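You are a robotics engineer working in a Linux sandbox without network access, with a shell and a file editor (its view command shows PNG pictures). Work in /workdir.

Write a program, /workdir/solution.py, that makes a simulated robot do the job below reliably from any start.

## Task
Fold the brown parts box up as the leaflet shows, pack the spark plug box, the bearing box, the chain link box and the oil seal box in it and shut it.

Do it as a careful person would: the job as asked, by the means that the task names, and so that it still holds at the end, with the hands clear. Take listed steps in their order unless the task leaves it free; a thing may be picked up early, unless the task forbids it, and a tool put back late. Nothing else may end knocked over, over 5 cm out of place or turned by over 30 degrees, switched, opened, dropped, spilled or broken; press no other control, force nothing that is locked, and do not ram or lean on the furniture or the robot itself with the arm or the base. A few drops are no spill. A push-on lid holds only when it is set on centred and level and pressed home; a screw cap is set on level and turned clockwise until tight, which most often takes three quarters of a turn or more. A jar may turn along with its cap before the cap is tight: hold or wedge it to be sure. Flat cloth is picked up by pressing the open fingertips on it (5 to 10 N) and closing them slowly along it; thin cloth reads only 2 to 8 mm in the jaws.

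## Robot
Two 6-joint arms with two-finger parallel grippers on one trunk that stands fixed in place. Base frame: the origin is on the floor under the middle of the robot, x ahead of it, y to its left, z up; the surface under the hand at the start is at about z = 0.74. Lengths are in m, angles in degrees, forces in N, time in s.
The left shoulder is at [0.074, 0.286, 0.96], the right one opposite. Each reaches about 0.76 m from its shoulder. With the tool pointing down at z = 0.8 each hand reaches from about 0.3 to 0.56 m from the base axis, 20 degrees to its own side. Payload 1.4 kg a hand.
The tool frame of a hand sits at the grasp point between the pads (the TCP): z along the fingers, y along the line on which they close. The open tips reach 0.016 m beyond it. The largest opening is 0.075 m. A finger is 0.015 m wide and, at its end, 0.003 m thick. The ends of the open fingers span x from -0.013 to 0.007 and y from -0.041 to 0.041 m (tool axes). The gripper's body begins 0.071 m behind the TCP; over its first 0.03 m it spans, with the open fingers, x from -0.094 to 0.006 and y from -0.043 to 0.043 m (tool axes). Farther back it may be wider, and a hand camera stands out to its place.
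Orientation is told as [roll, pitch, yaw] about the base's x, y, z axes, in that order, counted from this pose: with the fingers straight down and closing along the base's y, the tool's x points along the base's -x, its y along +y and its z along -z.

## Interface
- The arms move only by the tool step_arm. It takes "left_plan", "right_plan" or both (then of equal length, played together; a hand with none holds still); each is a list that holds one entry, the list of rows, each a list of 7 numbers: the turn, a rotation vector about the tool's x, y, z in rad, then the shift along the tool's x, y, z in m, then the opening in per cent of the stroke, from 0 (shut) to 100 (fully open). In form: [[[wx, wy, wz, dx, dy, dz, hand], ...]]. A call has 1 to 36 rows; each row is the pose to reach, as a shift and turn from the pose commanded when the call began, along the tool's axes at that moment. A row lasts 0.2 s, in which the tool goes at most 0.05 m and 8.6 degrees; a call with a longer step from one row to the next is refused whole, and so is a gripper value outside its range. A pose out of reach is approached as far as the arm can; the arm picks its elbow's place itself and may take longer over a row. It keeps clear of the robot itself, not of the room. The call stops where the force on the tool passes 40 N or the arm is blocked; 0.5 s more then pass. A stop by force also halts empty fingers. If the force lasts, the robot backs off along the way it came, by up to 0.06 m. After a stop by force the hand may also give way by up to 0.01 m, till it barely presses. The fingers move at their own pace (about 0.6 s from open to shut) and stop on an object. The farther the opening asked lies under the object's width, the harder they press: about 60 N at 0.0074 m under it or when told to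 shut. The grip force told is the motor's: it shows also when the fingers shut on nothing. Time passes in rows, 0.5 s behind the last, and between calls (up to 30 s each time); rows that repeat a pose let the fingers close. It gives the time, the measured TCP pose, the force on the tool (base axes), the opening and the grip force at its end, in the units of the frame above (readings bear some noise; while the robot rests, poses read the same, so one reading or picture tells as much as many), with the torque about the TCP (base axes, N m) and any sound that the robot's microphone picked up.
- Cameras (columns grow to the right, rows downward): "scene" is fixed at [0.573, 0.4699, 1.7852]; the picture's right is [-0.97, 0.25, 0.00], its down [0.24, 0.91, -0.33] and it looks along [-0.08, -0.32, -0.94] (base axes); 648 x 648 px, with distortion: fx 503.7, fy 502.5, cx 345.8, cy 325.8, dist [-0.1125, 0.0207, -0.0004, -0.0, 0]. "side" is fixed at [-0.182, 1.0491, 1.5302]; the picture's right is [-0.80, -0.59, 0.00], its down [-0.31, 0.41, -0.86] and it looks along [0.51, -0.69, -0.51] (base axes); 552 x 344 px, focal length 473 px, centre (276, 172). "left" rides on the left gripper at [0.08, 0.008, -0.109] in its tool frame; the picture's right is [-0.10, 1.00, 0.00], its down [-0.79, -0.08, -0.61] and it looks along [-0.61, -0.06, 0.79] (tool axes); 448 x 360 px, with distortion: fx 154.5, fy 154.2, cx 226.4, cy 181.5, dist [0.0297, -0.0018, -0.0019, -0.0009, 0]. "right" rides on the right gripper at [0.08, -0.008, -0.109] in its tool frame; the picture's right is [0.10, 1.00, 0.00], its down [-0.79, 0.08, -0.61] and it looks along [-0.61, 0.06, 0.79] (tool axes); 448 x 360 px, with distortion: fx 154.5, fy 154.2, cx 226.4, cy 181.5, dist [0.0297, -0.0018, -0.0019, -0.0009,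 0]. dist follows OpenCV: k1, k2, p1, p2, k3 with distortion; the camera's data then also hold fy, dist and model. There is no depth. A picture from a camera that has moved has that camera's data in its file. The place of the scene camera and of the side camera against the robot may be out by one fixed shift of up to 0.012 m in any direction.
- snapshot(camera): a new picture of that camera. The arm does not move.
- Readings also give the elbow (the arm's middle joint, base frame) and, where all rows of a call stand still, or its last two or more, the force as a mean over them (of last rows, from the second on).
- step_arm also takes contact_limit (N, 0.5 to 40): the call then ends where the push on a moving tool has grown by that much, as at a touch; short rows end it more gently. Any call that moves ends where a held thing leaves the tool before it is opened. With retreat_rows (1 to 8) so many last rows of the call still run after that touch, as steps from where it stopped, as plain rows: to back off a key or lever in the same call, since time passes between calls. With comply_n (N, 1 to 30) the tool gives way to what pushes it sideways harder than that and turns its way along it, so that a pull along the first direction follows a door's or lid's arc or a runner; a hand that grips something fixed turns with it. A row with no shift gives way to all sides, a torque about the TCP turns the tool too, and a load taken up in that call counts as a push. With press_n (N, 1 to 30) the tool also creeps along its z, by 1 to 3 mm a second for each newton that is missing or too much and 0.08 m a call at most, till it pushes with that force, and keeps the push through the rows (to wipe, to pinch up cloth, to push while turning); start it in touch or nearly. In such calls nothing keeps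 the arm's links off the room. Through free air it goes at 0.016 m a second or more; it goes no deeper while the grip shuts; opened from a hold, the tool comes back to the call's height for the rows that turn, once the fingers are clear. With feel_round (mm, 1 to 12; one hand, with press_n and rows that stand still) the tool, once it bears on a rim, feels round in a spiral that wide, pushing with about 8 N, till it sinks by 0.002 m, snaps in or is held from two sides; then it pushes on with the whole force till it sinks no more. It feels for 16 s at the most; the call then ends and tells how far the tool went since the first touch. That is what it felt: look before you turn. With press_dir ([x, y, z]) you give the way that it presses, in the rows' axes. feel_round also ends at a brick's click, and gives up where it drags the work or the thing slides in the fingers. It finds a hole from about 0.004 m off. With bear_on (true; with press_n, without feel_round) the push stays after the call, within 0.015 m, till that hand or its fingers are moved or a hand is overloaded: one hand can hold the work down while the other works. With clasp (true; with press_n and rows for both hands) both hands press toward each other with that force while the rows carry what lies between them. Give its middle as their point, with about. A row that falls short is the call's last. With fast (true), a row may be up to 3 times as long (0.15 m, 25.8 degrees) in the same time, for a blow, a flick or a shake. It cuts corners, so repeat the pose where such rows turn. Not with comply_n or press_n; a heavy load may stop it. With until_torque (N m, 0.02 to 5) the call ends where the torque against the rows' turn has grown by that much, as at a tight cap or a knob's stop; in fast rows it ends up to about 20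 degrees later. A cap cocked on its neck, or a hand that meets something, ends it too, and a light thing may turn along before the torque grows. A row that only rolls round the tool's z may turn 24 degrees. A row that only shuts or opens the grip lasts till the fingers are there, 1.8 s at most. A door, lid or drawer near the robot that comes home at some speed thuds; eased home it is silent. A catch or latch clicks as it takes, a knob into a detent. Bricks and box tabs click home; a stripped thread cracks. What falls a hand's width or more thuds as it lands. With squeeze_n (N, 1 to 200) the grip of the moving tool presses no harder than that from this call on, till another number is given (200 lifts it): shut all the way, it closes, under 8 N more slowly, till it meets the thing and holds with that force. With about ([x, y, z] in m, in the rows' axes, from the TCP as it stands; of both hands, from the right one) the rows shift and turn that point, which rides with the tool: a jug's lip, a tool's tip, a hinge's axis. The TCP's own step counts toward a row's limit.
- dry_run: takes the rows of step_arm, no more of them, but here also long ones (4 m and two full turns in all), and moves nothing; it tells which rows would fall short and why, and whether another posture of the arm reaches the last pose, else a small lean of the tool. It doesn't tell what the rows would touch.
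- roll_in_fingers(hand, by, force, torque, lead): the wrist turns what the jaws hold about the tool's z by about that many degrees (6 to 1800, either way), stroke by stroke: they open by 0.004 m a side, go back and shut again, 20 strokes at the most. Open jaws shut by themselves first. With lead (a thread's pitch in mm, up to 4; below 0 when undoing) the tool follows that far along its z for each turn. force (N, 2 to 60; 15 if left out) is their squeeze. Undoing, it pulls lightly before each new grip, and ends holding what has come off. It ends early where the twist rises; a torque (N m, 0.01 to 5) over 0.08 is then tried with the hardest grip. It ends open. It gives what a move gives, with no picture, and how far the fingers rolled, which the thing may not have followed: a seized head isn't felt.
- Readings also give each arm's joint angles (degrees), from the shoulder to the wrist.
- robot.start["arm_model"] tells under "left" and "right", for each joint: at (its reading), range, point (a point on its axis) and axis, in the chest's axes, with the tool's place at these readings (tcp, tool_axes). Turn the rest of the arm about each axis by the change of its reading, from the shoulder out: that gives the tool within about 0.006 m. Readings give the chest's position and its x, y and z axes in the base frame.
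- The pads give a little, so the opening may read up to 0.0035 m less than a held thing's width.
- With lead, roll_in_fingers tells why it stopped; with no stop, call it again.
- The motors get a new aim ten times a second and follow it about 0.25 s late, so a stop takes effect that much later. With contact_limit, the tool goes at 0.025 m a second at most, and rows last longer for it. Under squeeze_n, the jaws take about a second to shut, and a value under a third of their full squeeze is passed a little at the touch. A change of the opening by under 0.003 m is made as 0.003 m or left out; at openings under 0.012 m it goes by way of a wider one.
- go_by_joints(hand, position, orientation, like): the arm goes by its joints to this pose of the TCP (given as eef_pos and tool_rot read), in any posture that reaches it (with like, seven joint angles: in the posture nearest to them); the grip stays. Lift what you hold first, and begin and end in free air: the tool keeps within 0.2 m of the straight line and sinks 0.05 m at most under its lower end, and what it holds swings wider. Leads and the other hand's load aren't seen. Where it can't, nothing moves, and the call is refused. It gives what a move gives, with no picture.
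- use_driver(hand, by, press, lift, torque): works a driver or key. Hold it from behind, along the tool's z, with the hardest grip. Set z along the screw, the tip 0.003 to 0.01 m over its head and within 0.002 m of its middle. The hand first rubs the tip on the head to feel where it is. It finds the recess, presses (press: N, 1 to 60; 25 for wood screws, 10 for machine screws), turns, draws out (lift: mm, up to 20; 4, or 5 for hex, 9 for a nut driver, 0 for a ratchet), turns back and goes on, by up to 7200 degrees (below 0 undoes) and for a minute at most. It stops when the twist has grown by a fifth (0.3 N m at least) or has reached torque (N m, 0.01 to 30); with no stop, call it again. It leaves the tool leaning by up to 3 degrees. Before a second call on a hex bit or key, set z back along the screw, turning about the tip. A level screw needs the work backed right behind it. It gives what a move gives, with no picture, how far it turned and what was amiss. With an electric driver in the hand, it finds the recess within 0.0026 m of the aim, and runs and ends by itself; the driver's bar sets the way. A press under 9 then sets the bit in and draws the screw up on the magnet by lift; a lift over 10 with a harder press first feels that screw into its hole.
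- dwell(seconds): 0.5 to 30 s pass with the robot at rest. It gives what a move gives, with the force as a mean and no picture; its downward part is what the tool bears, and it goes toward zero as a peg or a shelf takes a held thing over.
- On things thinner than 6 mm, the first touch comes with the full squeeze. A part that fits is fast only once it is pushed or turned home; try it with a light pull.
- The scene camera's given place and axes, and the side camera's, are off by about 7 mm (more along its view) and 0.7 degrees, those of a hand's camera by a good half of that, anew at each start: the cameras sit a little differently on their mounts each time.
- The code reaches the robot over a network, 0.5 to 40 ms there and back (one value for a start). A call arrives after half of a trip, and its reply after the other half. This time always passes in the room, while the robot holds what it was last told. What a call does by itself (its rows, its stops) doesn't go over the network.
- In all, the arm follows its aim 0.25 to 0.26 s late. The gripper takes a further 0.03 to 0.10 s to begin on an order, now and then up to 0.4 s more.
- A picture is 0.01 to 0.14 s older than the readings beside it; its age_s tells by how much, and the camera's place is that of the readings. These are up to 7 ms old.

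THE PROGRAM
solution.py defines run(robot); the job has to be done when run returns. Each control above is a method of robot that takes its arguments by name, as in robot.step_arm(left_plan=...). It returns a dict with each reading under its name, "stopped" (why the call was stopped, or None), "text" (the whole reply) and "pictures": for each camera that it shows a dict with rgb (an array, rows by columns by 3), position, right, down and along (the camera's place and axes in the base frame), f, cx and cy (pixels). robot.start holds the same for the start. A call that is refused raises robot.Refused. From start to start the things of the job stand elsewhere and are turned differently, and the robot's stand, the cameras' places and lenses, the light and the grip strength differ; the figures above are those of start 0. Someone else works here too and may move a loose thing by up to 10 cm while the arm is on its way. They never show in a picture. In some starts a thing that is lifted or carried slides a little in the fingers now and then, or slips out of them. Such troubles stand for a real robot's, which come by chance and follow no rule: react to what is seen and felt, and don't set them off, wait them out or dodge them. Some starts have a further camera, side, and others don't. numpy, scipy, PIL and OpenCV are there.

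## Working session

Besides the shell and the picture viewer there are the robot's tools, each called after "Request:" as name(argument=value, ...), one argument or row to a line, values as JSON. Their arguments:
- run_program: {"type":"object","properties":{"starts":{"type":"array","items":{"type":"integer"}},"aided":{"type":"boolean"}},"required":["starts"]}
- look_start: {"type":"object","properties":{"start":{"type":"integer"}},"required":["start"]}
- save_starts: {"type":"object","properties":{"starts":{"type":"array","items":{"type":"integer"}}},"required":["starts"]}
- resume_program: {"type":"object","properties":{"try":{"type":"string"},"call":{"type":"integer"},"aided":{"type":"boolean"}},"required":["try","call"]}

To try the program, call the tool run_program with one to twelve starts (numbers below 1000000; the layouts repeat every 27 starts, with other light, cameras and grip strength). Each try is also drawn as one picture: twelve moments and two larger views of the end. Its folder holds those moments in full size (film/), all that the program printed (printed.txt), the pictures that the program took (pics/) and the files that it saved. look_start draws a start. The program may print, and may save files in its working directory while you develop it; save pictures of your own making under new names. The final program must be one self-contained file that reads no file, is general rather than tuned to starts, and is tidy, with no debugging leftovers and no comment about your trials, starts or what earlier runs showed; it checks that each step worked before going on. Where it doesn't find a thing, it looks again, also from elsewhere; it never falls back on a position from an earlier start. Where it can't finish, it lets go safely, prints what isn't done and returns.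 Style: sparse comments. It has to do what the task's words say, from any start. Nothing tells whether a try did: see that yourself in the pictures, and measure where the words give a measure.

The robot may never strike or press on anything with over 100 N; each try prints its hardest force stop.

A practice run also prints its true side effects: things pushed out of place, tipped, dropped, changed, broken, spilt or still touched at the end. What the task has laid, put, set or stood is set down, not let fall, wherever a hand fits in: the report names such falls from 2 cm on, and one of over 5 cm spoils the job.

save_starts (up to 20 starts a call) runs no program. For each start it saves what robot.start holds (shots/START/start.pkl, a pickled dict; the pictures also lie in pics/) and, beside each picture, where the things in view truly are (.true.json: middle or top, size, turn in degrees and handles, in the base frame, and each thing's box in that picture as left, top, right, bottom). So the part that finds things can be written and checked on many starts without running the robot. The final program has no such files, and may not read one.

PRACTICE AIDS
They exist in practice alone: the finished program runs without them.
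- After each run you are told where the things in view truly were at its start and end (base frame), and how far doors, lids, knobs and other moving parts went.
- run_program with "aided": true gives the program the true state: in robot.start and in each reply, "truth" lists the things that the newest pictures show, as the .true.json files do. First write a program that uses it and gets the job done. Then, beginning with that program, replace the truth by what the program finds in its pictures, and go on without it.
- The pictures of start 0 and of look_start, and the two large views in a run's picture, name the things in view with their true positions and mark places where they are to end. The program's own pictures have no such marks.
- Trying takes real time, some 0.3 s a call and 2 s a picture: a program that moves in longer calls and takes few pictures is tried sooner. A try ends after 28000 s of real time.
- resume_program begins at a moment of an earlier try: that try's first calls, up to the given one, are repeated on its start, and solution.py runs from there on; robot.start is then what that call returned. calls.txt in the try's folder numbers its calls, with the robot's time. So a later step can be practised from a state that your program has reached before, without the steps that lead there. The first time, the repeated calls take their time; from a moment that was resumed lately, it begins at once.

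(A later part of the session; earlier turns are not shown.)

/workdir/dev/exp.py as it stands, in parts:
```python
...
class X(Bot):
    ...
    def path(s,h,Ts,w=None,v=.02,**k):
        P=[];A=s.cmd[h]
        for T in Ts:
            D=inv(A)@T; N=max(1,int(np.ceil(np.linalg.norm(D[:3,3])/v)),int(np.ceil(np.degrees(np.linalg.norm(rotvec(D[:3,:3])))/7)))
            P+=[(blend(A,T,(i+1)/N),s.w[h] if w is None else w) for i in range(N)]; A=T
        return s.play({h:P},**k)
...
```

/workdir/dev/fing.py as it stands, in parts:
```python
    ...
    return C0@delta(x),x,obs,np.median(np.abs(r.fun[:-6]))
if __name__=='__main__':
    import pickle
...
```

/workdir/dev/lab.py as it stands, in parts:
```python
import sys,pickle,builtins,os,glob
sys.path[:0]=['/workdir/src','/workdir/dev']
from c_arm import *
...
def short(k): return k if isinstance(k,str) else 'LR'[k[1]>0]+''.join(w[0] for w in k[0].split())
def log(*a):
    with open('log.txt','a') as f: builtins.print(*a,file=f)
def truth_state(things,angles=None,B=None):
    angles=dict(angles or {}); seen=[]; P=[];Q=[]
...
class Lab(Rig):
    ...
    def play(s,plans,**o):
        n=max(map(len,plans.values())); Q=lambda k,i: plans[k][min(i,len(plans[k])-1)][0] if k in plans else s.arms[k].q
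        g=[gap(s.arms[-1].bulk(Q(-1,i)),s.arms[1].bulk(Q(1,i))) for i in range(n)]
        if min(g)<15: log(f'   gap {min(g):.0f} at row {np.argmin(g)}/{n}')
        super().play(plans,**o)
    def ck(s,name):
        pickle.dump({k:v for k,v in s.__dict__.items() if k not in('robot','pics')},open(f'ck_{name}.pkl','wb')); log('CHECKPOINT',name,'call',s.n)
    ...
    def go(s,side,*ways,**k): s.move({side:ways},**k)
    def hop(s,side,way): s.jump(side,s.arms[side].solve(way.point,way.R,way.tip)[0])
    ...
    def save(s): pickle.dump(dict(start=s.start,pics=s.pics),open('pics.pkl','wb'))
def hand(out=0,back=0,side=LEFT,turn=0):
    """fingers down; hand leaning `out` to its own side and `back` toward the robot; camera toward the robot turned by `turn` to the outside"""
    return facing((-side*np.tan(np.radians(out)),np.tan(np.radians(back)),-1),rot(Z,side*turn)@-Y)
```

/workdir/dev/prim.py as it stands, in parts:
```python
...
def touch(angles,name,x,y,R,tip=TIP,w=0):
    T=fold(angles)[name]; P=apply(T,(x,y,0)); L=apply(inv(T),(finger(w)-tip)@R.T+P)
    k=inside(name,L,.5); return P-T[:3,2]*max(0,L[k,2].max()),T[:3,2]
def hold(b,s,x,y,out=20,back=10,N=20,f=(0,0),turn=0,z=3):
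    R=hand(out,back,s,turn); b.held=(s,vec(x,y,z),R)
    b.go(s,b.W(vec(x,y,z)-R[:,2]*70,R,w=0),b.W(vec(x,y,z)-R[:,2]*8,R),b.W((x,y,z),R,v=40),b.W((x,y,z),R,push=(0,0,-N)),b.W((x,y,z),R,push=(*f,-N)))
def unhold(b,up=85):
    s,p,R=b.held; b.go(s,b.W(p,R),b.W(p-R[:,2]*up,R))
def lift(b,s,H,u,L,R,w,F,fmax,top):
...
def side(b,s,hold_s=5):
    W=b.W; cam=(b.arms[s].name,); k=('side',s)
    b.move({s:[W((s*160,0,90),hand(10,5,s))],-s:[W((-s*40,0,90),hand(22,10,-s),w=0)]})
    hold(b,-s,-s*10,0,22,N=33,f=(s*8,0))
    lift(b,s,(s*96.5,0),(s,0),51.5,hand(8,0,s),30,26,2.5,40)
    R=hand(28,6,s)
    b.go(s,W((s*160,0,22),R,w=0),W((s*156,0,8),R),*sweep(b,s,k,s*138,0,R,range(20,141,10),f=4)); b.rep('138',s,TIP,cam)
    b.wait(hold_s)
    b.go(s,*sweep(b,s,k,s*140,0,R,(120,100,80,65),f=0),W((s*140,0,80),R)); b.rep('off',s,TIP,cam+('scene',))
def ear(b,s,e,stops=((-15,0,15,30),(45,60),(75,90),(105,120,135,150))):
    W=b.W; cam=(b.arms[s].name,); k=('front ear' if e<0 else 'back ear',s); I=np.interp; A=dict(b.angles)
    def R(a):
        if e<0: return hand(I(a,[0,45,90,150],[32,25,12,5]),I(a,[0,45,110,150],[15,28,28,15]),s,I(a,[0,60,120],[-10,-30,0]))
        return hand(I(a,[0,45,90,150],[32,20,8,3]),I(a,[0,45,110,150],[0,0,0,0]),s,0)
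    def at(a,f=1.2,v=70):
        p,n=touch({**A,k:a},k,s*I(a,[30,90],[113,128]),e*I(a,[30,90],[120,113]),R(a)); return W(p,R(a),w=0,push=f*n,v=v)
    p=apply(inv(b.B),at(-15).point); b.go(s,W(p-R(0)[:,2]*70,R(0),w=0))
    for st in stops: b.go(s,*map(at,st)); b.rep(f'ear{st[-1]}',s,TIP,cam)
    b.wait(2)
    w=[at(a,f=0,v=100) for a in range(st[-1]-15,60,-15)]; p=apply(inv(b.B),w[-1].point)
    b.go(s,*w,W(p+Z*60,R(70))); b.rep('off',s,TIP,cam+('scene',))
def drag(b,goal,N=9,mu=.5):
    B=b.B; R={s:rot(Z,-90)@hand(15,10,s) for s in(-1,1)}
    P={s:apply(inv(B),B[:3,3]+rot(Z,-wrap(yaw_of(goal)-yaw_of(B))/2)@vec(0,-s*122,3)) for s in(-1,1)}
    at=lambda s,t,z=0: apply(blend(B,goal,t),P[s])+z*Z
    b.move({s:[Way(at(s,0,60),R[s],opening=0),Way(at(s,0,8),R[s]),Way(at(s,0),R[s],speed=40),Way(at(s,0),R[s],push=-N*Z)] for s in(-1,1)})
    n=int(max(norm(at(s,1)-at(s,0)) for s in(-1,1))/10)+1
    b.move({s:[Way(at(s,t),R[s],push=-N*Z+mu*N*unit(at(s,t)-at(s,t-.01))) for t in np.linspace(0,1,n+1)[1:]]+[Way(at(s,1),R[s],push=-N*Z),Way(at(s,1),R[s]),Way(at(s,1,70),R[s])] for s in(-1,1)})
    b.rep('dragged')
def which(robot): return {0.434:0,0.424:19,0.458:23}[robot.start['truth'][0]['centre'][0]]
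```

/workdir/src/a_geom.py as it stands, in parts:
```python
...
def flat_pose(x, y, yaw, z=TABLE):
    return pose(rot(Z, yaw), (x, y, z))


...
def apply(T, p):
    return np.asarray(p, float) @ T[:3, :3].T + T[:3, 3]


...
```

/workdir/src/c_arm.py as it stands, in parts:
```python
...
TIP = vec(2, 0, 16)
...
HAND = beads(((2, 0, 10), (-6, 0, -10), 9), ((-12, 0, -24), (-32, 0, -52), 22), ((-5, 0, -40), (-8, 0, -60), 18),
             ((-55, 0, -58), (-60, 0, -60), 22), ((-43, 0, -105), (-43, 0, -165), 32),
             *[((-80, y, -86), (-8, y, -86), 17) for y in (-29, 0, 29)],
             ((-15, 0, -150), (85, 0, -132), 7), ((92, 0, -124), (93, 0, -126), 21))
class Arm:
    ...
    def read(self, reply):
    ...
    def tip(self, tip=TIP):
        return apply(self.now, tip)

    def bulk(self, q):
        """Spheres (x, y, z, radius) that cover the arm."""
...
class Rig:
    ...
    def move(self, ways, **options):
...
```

```bash
cd /workdir; python - <<'E'
s=open('dev/lab.py').read()
s=s.replace('''        if min(g)<15: log(f'   gap {min(g):.0f} at row {np.argmin(g)}/{n}')
''','''        if min(g)<25: log(f'   gap {min(g):.0f} at row {np.argmin(g)}/{n}')
        for k in plans:
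            c=[min(S[(S[:,2]-S[:,3]<895)&(S[:,0]>60)][:,[0,3]]@(1,-1),default=999) for S in (s.arms[k].bulk(r[0])[:len(HAND)] for r in plans[k])]
            if min(c)<180: log(f'   body {min(c):.0f} at row {np.argmin(c)}/{n}')
''')
s=s.replace('''    def ck(s,name):''','''    def expect(s,**k): pass
    def ck(s,name):''')
s+='''
class Dry(Lab):
    def __init__(s,B,angles={},start=0):
        class R: pass
        R.start=pickle.load(open('/workdir/runs/021_start0/pics.pkl','rb'))['start']; super().__init__(R,start); s.B=B; s.angles=dict(angles)
        for a in s.arms.values(): a.offset*=0; a.shift*=0
    def call(s,c,**k):
        s.n+=1
        for a in s.arms.values(): a.q=a.goal
        return dict(stopped=None)
    def jump(s,side,q): super().jump(side,q); s.arms[side].q=q
    def see(s,*c): return []
    def rep(s,tag,*a,**k): log(tag)
    def ck(s,n): pass
    def expect(s,A={},**k): s.angles.update(A); s.angles.update(k)
'''
s=s.replace("def expect(s,**k): pass","def expect(s,*a,**k): pass")
s=s.replace('''def log(*a):
''','''def log(*a):
    if os.environ.get('DRY'): return builtins.print(*a)
''')
open('dev/lab.py','w').write(s)
s=open('dev/prim.py').read()
s=s.replace("def drag(b,goal,N=9,mu=.5)","def drag(b,goal,N=9,mu=1.)")
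s=s.replace("W((s*140,0,80),R)); b.rep(","W((s*140,0,80),R)); b.expect({k:78}); b.rep(")
s=s.replace("W(p+Z*60,R(70))); b.rep(","W(p+Z*60,R(70))); b.expect({k:80}); b.rep(")
s=s.replace('def which','''def front_up(b,s):
    W=b.W; x=s*20; R=hand(5,5,s,90)
    b.go(s,W((s*90,-150,100),hand(5,0,s,45)),W((x,-185,90),R))
    lift(b,s,(x,-71.6),(0,-1),108.4,R,30,12,1.8,50); b.expect(front=30)
def roll(b,s,x=20):
    W=b.W; x=s*x; cam=(b.arms[s].name,); R=hand(8,3,s,90); g=np.sign(R[1,1]); tip=lambda w: TIP+(0,g*(w/2+.7),0)
    A=dict(b.angles); a0=A['front']
    def at(a,phi,w=60,f=2,r=38,v=60):
        p,n=touch({**A,'front':a,'top':phi/2,'inner':phi/2},'inner',x,-129.4-r,R,tip(w),w); return W(p,R,tip(w),w,push=f*n,v=v)
    phi=A.get('top',0)+A.get('inner',0); p=apply(inv(b.B),at(a0,phi,10).point)
    b.go(s,W(p+(0,-12,30),R,tip(10),10),W(p+(0,-12,0),R,tip(10),10),*[at(a,phi,10) for a in np.arange(a0,91,10)],at(90,phi,10)); b.rep('up',s,tip(10),cam)
    b.go(s,*[at(90,k,f=4,w=min(60,10+k)) for k in (30,45,60)]); b.rep('60',s,tip(60),cam)
    b.go(s,*[at(90,k,f=5) for k in (75,90,105)]); b.rep('105',s,tip(60),cam+('scene',))
    b.go(s,at(90,120,50,5),at(90,135,42,5),at(90,150,32,4)); b.rep('150',s,tip(32),cam+('scene',))
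    b.go(s,W((x,-68.3,16),R,TIP,20,v=20),W((x,-68.3,16),R,TIP,12)); b.rep('170',s,TIP,cam)
    b.go(s,*[W((x,-68.3,16),R,TIP,0)]*6,squeeze_n=25); b.rep('pinch',s,TIP,cam+('scene',))
    b.go(s,W((x,-68.3,16),R,TIP,40),squeeze_n=200); b.rep('open',s,TIP,cam+('scene',))
    b.go(s,W((x,-68.3,100),R,TIP,40)); b.rep('up',s,TIP,cam+('scene','side'))
def which''')
open('dev/prim.py','w').write(s)
E
cat > solution.py <<'E'
import sys
sys.path.insert(0,'/workdir/dev')
from prim import *
def seq(b):
    side(b,RIGHT); unhold(b); side(b,LEFT); b.ck('sides')
    unhold(b,40); hold(b,RIGHT,35,45,18,N=15)
    ear(b,LEFT,-1); unhold(b)
    b.move({RIGHT:[b.W((150,-60,100),hand(10,10,RIGHT))],LEFT:[b.W((-70,10,100),hand(20,10,LEFT))]})
    hold(b,LEFT,-35,45,18,N=15); ear(b,RIGHT,-1)
    b.rep('ears',cams=('left','right','scene','side')); b.ck('ears')
    unhold(b,40); hold(b,LEFT,-30,50,18,N=25,turn=45)
    front_up(b,RIGHT); b.ck('lifted')
    roll(b,RIGHT); b.ck('rolled')
def run(robot):
    b=Lab(robot,0)
    try:
        for s in (LEFT,RIGHT): b.hop(s,b.W((s*150,0,130),hand(10,10,s)))
        drag(b,flat_pose(460,50,-90))
        seq(b)
    finally: b.save()
if __name__=='__main__':
    b=Dry(flat_pose(460,50,-90))
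    for s in (LEFT,RIGHT): b.hop(s,b.W((s*150,0,130),hand(10,10,s)))
    seq(b)
E
DRY=1 python solution.py
```

```text
lift40
off
138
off
lift40
off
138
off
ear30
ear60
ear90
ear150
off
ear30
ear60
ear90
ear150
off
ears
   gap 14 at row 24/25
lift50
   gap 14 at row 1/4
off
   gap -20 at row 17/18
up
   gap -22 at row 1/4
60
   gap -21 at row 0/3
105
   gap -36 at row 3/6
150
   gap -24 at row 0/11
170
   gap 12 at row 0/6
pinch
   gap 12 at row 0/2
open
   gap -26 at row 2/3
up
```

```bash
cd /workdir; cat src/a_geom.py src/b_card.py src/c_arm.py
```

```text
"""Folds the parts box, packs the four small boxes into it and shuts it.

Lengths are in mm, angles in degrees, forces in N. The box frame has its origin on the table
under the middle of the bottom panel, x toward the right side, y toward the lid and z up.
"""
import heapq
import itertools

import cv2
import numpy as np
from scipy.ndimage import map_coordinates
from scipy.optimize import least_squares
from scipy.spatial.transform import Rotation

LEFT, RIGHT = -1, 1
TABLE = 740.0
DOWN = np.diag([-1.0, 1.0, -1.0])
X, Y, Z = np.eye(3)


class Failed(Exception):
    pass


def vec(*a):
    return np.array(a, float)


def norm(v):
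    return np.linalg.norm(v, axis=-1)


def unit(v):
    v = np.asarray(v, float)
    return v / (norm(v)[..., None] + 1e-12)


def cross(a, b):
    return a[..., [1, 2, 0]] * b[..., [2, 0, 1]] - a[..., [2, 0, 1]] * b[..., [1, 2, 0]]


def sin(deg):
    return np.sin(np.radians(deg))


def cos(deg):
    return np.cos(np.radians(deg))


def wrap(deg, period=360):
    return (deg + period / 2) % period - period / 2


def rot(axis, deg=1.0):
    return cv2.Rodrigues(np.asarray(axis, float) * np.radians(deg))[0]


def rotvec(R):
    return np.degrees(Rotation.from_matrix(R).as_rotvec())


def pose(R=None, p=(0, 0, 0)):
    T = np.eye(4)
    if R is not None:
        T[:3, :3] = R
    T[:3, 3] = p
    return T


def flat_pose(x, y, yaw, z=TABLE):
    return pose(rot(Z, yaw), (x, y, z))


def yaw_of(T):
    return np.degrees(np.arctan2(T[1, 0], T[0, 0]))


def inv(T):
    return pose(T[:3, :3].T, -T[:3, :3].T @ T[:3, 3])


def apply(T, p):
    return np.asarray(p, float) @ T[:3, :3].T + T[:3, 3]


def turn_about(axis, point, deg):
    R = rot(axis, deg)
    return pose(R, point - R @ point)


def nudge(x):
    return pose(rot(x[:3]), x[3:6])


def blend(A, B, t):
    R = A[:3, :3] @ rot(rotvec(A[:3, :3].T @ B[:3, :3]), t)
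    return pose(R, A[:3, 3] + t * (B[:3, 3] - A[:3, 3]))


def nearest_rotation(M):
    u, _, v = np.linalg.svd(np.array(M, float))
    return u @ v


def facing(fingers, camera):
    """Tool axes with the fingers along one direction and the camera's side toward the other."""
    z = unit(fingers)
    x = unit(camera - np.dot(camera, z) * z)
    return np.array([x, cross(z, x), z]).T
from a_geom import *  # build: drop

THICK = 3.0
MID = THICK / 2


def mirrored(half):
    return half + [(-x, y) for x, y in half[::-1]]


def blank():
    """Per panel: parent, a point of its hinge, the way it lies from there, and its flat outline."""
    panels = {
        "bottom": (None, (0, 0), (0, 0), mirrored([(96.5, -71.6), (96.5, 71.6)])),
        "front": ("bottom", (0, -71.6), (0, -1), mirrored([(96, -122.7), (96, -71.6)])),
        "top": ("front", (0, -122.7), (0, -1), mirrored([(92, -129.4), (92, -122.7)])),
        "inner": ("top", (0, -129.4), (0, -1), mirrored([(90, -180), (92, -129.4)])),
        "back": ("bottom", (0, 71.6), (0, 1), mirrored([(96, 71.6), (96, 122.7)])),
        "lid": ("back", (0, 122.7), (0, 1), mirrored([(92.5, 122.7), (92.5, 255.1)])),
        "flap": ("lid", (0, 255.1), (0, 1), mirrored([(87, 255.1), (77, 301)])),
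    }
    sided = {
        "side": ("bottom", (96.5, 0), (1, 0), [(96.5, -68.2), (148, -68.2), (148, 68.2), (96.5, 68.2)]),
        "front ear": ("side", (122, -68.2), (0, -1), [(100, -129), (135, -129), (145, -112), (145, -68.2), (100, -68.2)]),
        "back ear": ("side", (122, 68.2), (0, 1), [(100, 68.2), (146, 68.2), (146, 110), (136, 127.5), (100, 127.5)]),
        "wing": ("lid", (92.5, 190), (1, 0), [(92.5, 127), (106, 134), (121, 152), (135, 177), (135, 234), (92.5, 250)]),
    }
    for s in (LEFT, RIGHT):
        for name, (parent, at, way, outline) in sided.items():
            panels[name, s] = ((parent, s) if parent in sided else parent, (s * at[0], at[1]),
                               (s * way[0], way[1]), [(s * x, y) for x, y in outline[::s]])
    return panels


PANELS = blank()
HINGES = [name for name in PANELS if name != "bottom"]


def hinge(name):
    _, at, way, _ = PANELS[name]
    return cross(vec(*way, 0), Z), vec(*at, MID)


def fold(angles):
    """Where each panel lies in the box frame, as a motion from its place in the flat blank."""
    T = {"bottom": np.eye(4)}
    for name in HINGES:
        T[name] = T[PANELS[name][0]] @ turn_about(*hinge(name), angles.get(name, 0.0))
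    return T


def on_card(angles, name, x, y, off=0.0):
    """A point of a panel, given in the flat blank, so far off its outer face."""
    return apply(fold(angles)[name], (x, y, -off))
from b_card import *  # build: drop

JOINTS = [0, 1, 3, 4, 5, 6]
STIFFNESS = vec(350, 350, 300, 50, 20, 15) * 1000 * np.pi / 180
FRICTION = vec(0.08, 0.27, 0.12, 0.6, 0.6, 0.6)
STROKE = 75.0
TIP = vec(2, 0, 16)



def beads(*capsules):
    return np.array([[*p, r] for a, b, r in capsules for p in np.linspace(a, b, 2 + int(norm(vec(*a) - b) / r))])


HAND = beads(((2, 0, 10), (-6, 0, -10), 9), ((-12, 0, -24), (-32, 0, -52), 22), ((-5, 0, -40), (-8, 0, -60), 18),
             ((-55, 0, -58), (-60, 0, -60), 22), ((-43, 0, -105), (-43, 0, -165), 32),
             *[((-80, y, -86), (-8, y, -86), 17) for y in (-29, 0, 29)],
             ((-15, 0, -150), (85, 0, -132), 7), ((92, 0, -124), (93, 0, -126), 21))


class Arm:
    def __init__(self, start, side):
        self.side = side
        self.name = "left" if side == LEFT else "right"
        model = start["arm_model"][self.name]
        chest = 1000 * vec(*start["chest position"])
        self.at = np.array(model["at"])[JOINTS]
        self.low, self.high = np.array(model["range"])[JOINTS].T + [[4], [-4]]
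        self.high[2] = 160
        self.points = 1000 * np.array(model["point"])[JOINTS] + chest
        self.axes = unit(np.array(model["axis"])[JOINTS])
        self.tool = pose(nearest_rotation(model["tool_axes"]).T, 1000 * vec(*model["tcp"]) + chest)
        self.offset, self.shift = np.zeros(6), np.zeros(3)
        self.q = np.array(start[self.name + "_joint angles"])[JOINTS]
        self.read(start)
        self.aim = self.q.copy()
        self.goal = self.q.copy()
        self.drag, self.push = np.zeros(6), np.zeros(3)
        self.opening = self.width

    def read(self, reply):
        n = self.name
        R = Rotation.from_euler("xyz", reply[n + "_tool_rot"], degrees=True).as_matrix() @ DOWN
        self.reading = pose(R, 1000 * vec(*reply[n + "_eef_pos"]))
        self.q = np.array(reply[n + "_joint angles"])[JOINTS]
        self.width = 1000 * reply[n + "_width"]
        self.force = vec(*reply[n + "_force"])
        self.torque = 1000 * vec(*reply[n + "_wrist_torque"])

    def chain(self, q):
        T, points, axes = np.eye(4), [], []
        for p, a, d in zip(self.points, self.axes, q - self.at):
            points.append(apply(T, p))
            axes.append(T[:3, :3] @ a)
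            T = T @ turn_about(a, p, d)
        return T @ self.tool, np.array(points), np.array(axes)

    def fk(self, q):
        return self.chain(q)[0]

    def jacobian(self, q, tip=TIP):
        """The true tool pose at these motor angles, and how the tip shifts and turns with each."""
        T, points, axes = self.chain(q + self.offset)
        return pose(None, self.shift) @ T, np.radians(cross(axes, apply(T, tip) - points)).T, axes.T

    @property
    def now(self):
        return self.jacobian(self.q)[0]

    def tip(self, tip=TIP):
        return apply(self.now, tip)

    def bulk(self, q):
        """Spheres (x, y, z, radius) that cover the arm."""
        T, points, axes = self.chain(q + self.offset)
        _, shoulder, elbow, wrist, knuckle, _ = points
        crook = elbow + 55 * cross(unit(wrist - elbow), axes[2])
        links = beads((shoulder, elbow, 45), (crook, wrist, 40), (wrist - 15 * axes[3], wrist + 15 * axes[3], 36),
                      (wrist, knuckle, 32), (knuckle, knuckle - 20 * axes[4], 34))
        return np.vstack([np.c_[apply(T, HAND[:, :3]), HAND[:, 3]], links]) + [*self.shift, 0]

    def solve(self, point, R, tip=TIP, q=None):
        """Motor angles that bring the tip to the point; the tool leans off R where the joints need it."""
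        q = np.clip(self.goal if q is None else q, self.low, self.high)
        for _ in range(60):
            T, Jp, Jr = self.jacobian(q, tip)
            miss = point - apply(T, tip)
            J = np.vstack([Jp, 0.15 * Jr])
            e = np.r_[miss, 0.15 * rotvec(R @ T[:3, :3].T)]
            free = np.ones(6, bool)
            for _ in range(3):
                A = J * free
                step = np.linalg.solve(A.T @ A + 0.004 * np.eye(6), A.T @ e)
                stuck = free & (((q >= self.high) & (step > 0)) | ((q <= self.low) & (step < 0)))
                if not stuck.any():
                    break
                free &= ~stuck
            size = np.abs(step).max()
            q = np.clip(q + step * min(1, 15 / (size + 1e-9)), self.low, self.high)
            if size < 0.02:
                break
        T = self.jacobian(q)[0]
        return q, norm(point - apply(T, tip)), norm(rotvec(R @ T[:3, :3].T))

    def spring(self, q, force, tip):
        """How far the joints' aim has to lie beyond q for the tip to push with that force."""
        return np.degrees(self.jacobian(q, tip)[1].T @ force) / STIFFNESS


def gap(a, b):
    return (norm(a[:, None, :3] - b[:, :3]) - a[:, 3:] - b[:, 3]).min()


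class Way:
    """A place for a fingertip in the base frame, with the push it is to give there."""

    def __init__(self, point, R, tip=TIP, opening=None, push=(0, 0, 0), speed=150):
        self.point, self.R, self.tip, self.opening = vec(*point), R, vec(*tip), opening
        self.push, self.speed = vec(*push), speed


class Rig:
    def __init__(self, robot):
        self.robot = robot
        self.arms = {s: Arm(robot.start, s) for s in (LEFT, RIGHT)}
        self.text = ""

    def call(self, control, **arguments):
        reply = getattr(self.robot, control)(**arguments)
        if "left_eef_pos" in reply:
            self.text = reply["text"]
            for arm in self.arms.values():
                arm.read(reply)
        return reply

    def wait(self, seconds):
        self.call("dwell", seconds=seconds)

    def jump(self, side, q):
        arm = self.arms[side]
        T = arm.fk(q)
        self.call("go_by_joints", hand=arm.name, position=(T[:3, 3] / 1000).tolist(),
                  orientation=Rotation.from_matrix(T[:3, :3] @ DOWN).as_euler("xyz", degrees=True).tolist(),
                  like=np.insert(q, 2, 0).tolist())
        arm.aim, arm.goal, arm.drag, arm.push = q.copy(), q.copy(), np.zeros(6), np.zeros(3)

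    def plan(self, side, ways):
        """For each way, rows of (goal, drag, push, aim, opening) that lead the arm there."""
        arm = self.arms[side]
        q, drag, push, aim, opening = arm.goal, arm.drag, arm.push, arm.aim, arm.opening
        legs = []
        for way in ways:
            rows = []
            legs.append(rows)
            end, miss, _ = arm.solve(way.point, way.R, way.tip, q)
            if miss > 6:
                raise Failed(f"the {arm.name} hand can't reach {np.round(way.point)}")
            A, B = (arm.jacobian(k)[0] @ pose(None, way.tip) for k in (q, end))
            push0, opening0 = push, opening
            opening1 = opening if way.opening is None else way.opening
            steps = max(norm(B[:3, 3] - A[:3, 3]) / (0.2 * way.speed), norm(rotvec(A[:3, :3].T @ B[:3, :3])) / 6,
                        norm(way.push - push) / 6, abs(opening1 - opening) / 25, 1)
            for t in np.linspace(0, 1, int(np.ceil(steps)) + 1)[1:]:
                T = blend(A, B, t)
                last, q = q, end if t == 1 else arm.solve(T[:3, 3], T[:3, :3], way.tip, q)[0]
                drag = np.clip(drag + 3 * (q - last), -FRICTION, FRICTION)
                push, opening = push0 + t * (way.push - push0), opening0 + t * (opening1 - opening0)
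                before, aim = aim, np.clip(q + drag + arm.spring(q, push, way.tip), arm.low - 3, arm.high + 3)
                D = inv(arm.fk(before)) @ arm.fk(aim)
                parts = int(max(norm(D[:3, 3]) / 45, norm(rotvec(D[:3, :3])) / 8)) + 1
                rows += [(q, drag, push, before + (aim - before) * (k + 1) / parts, opening) for k in range(parts)]
        return legs

    def play(self, plans, **options):
        plans = {s: rows for s, rows in plans.items() if rows}
        length = max(map(len, plans.values()), default=0)
        for first in range(0, length, 36):
            arguments = dict(options)
            for s, rows in plans.items():
                arm = self.arms[s]
                back, steps = inv(arm.fk(arm.aim)), []
                for i in range(first, min(first + 36, length)):
                    arm.goal, arm.drag, arm.push, arm.aim, arm.opening = rows[min(i, len(rows) - 1)]
                    D = back @ arm.fk(arm.aim)
                    steps.append([*np.radians(rotvec(D[:3, :3])).tolist(), *(D[:3, 3] / 1000).tolist(),
                                  float(np.clip(100 * arm.opening / STROKE, 0, 100))])
                arguments[arm.name + "_plan"] = [steps]
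            stopped = self.call("step_arm", **arguments)["stopped"]
            if "out of reach" in self.text:
                raise Failed("the arm fell short")
            if stopped:
                raise Failed(f"the arm stopped: {stopped}")

    def move(self, ways, **options):
        plans = {s: self.plan(s, w) for s, w in ways.items()}
        if len({len(legs) for legs in plans.values()}) == 1:
            for legs in zip(*plans.values()):
                n = max(map(len, legs))
                for rows in legs:
                    rows[:] = [rows[i * len(rows) // n] for i in range(n)]
        self.play({s: sum(legs, []) for s, legs in plans.items()}, **options)
```

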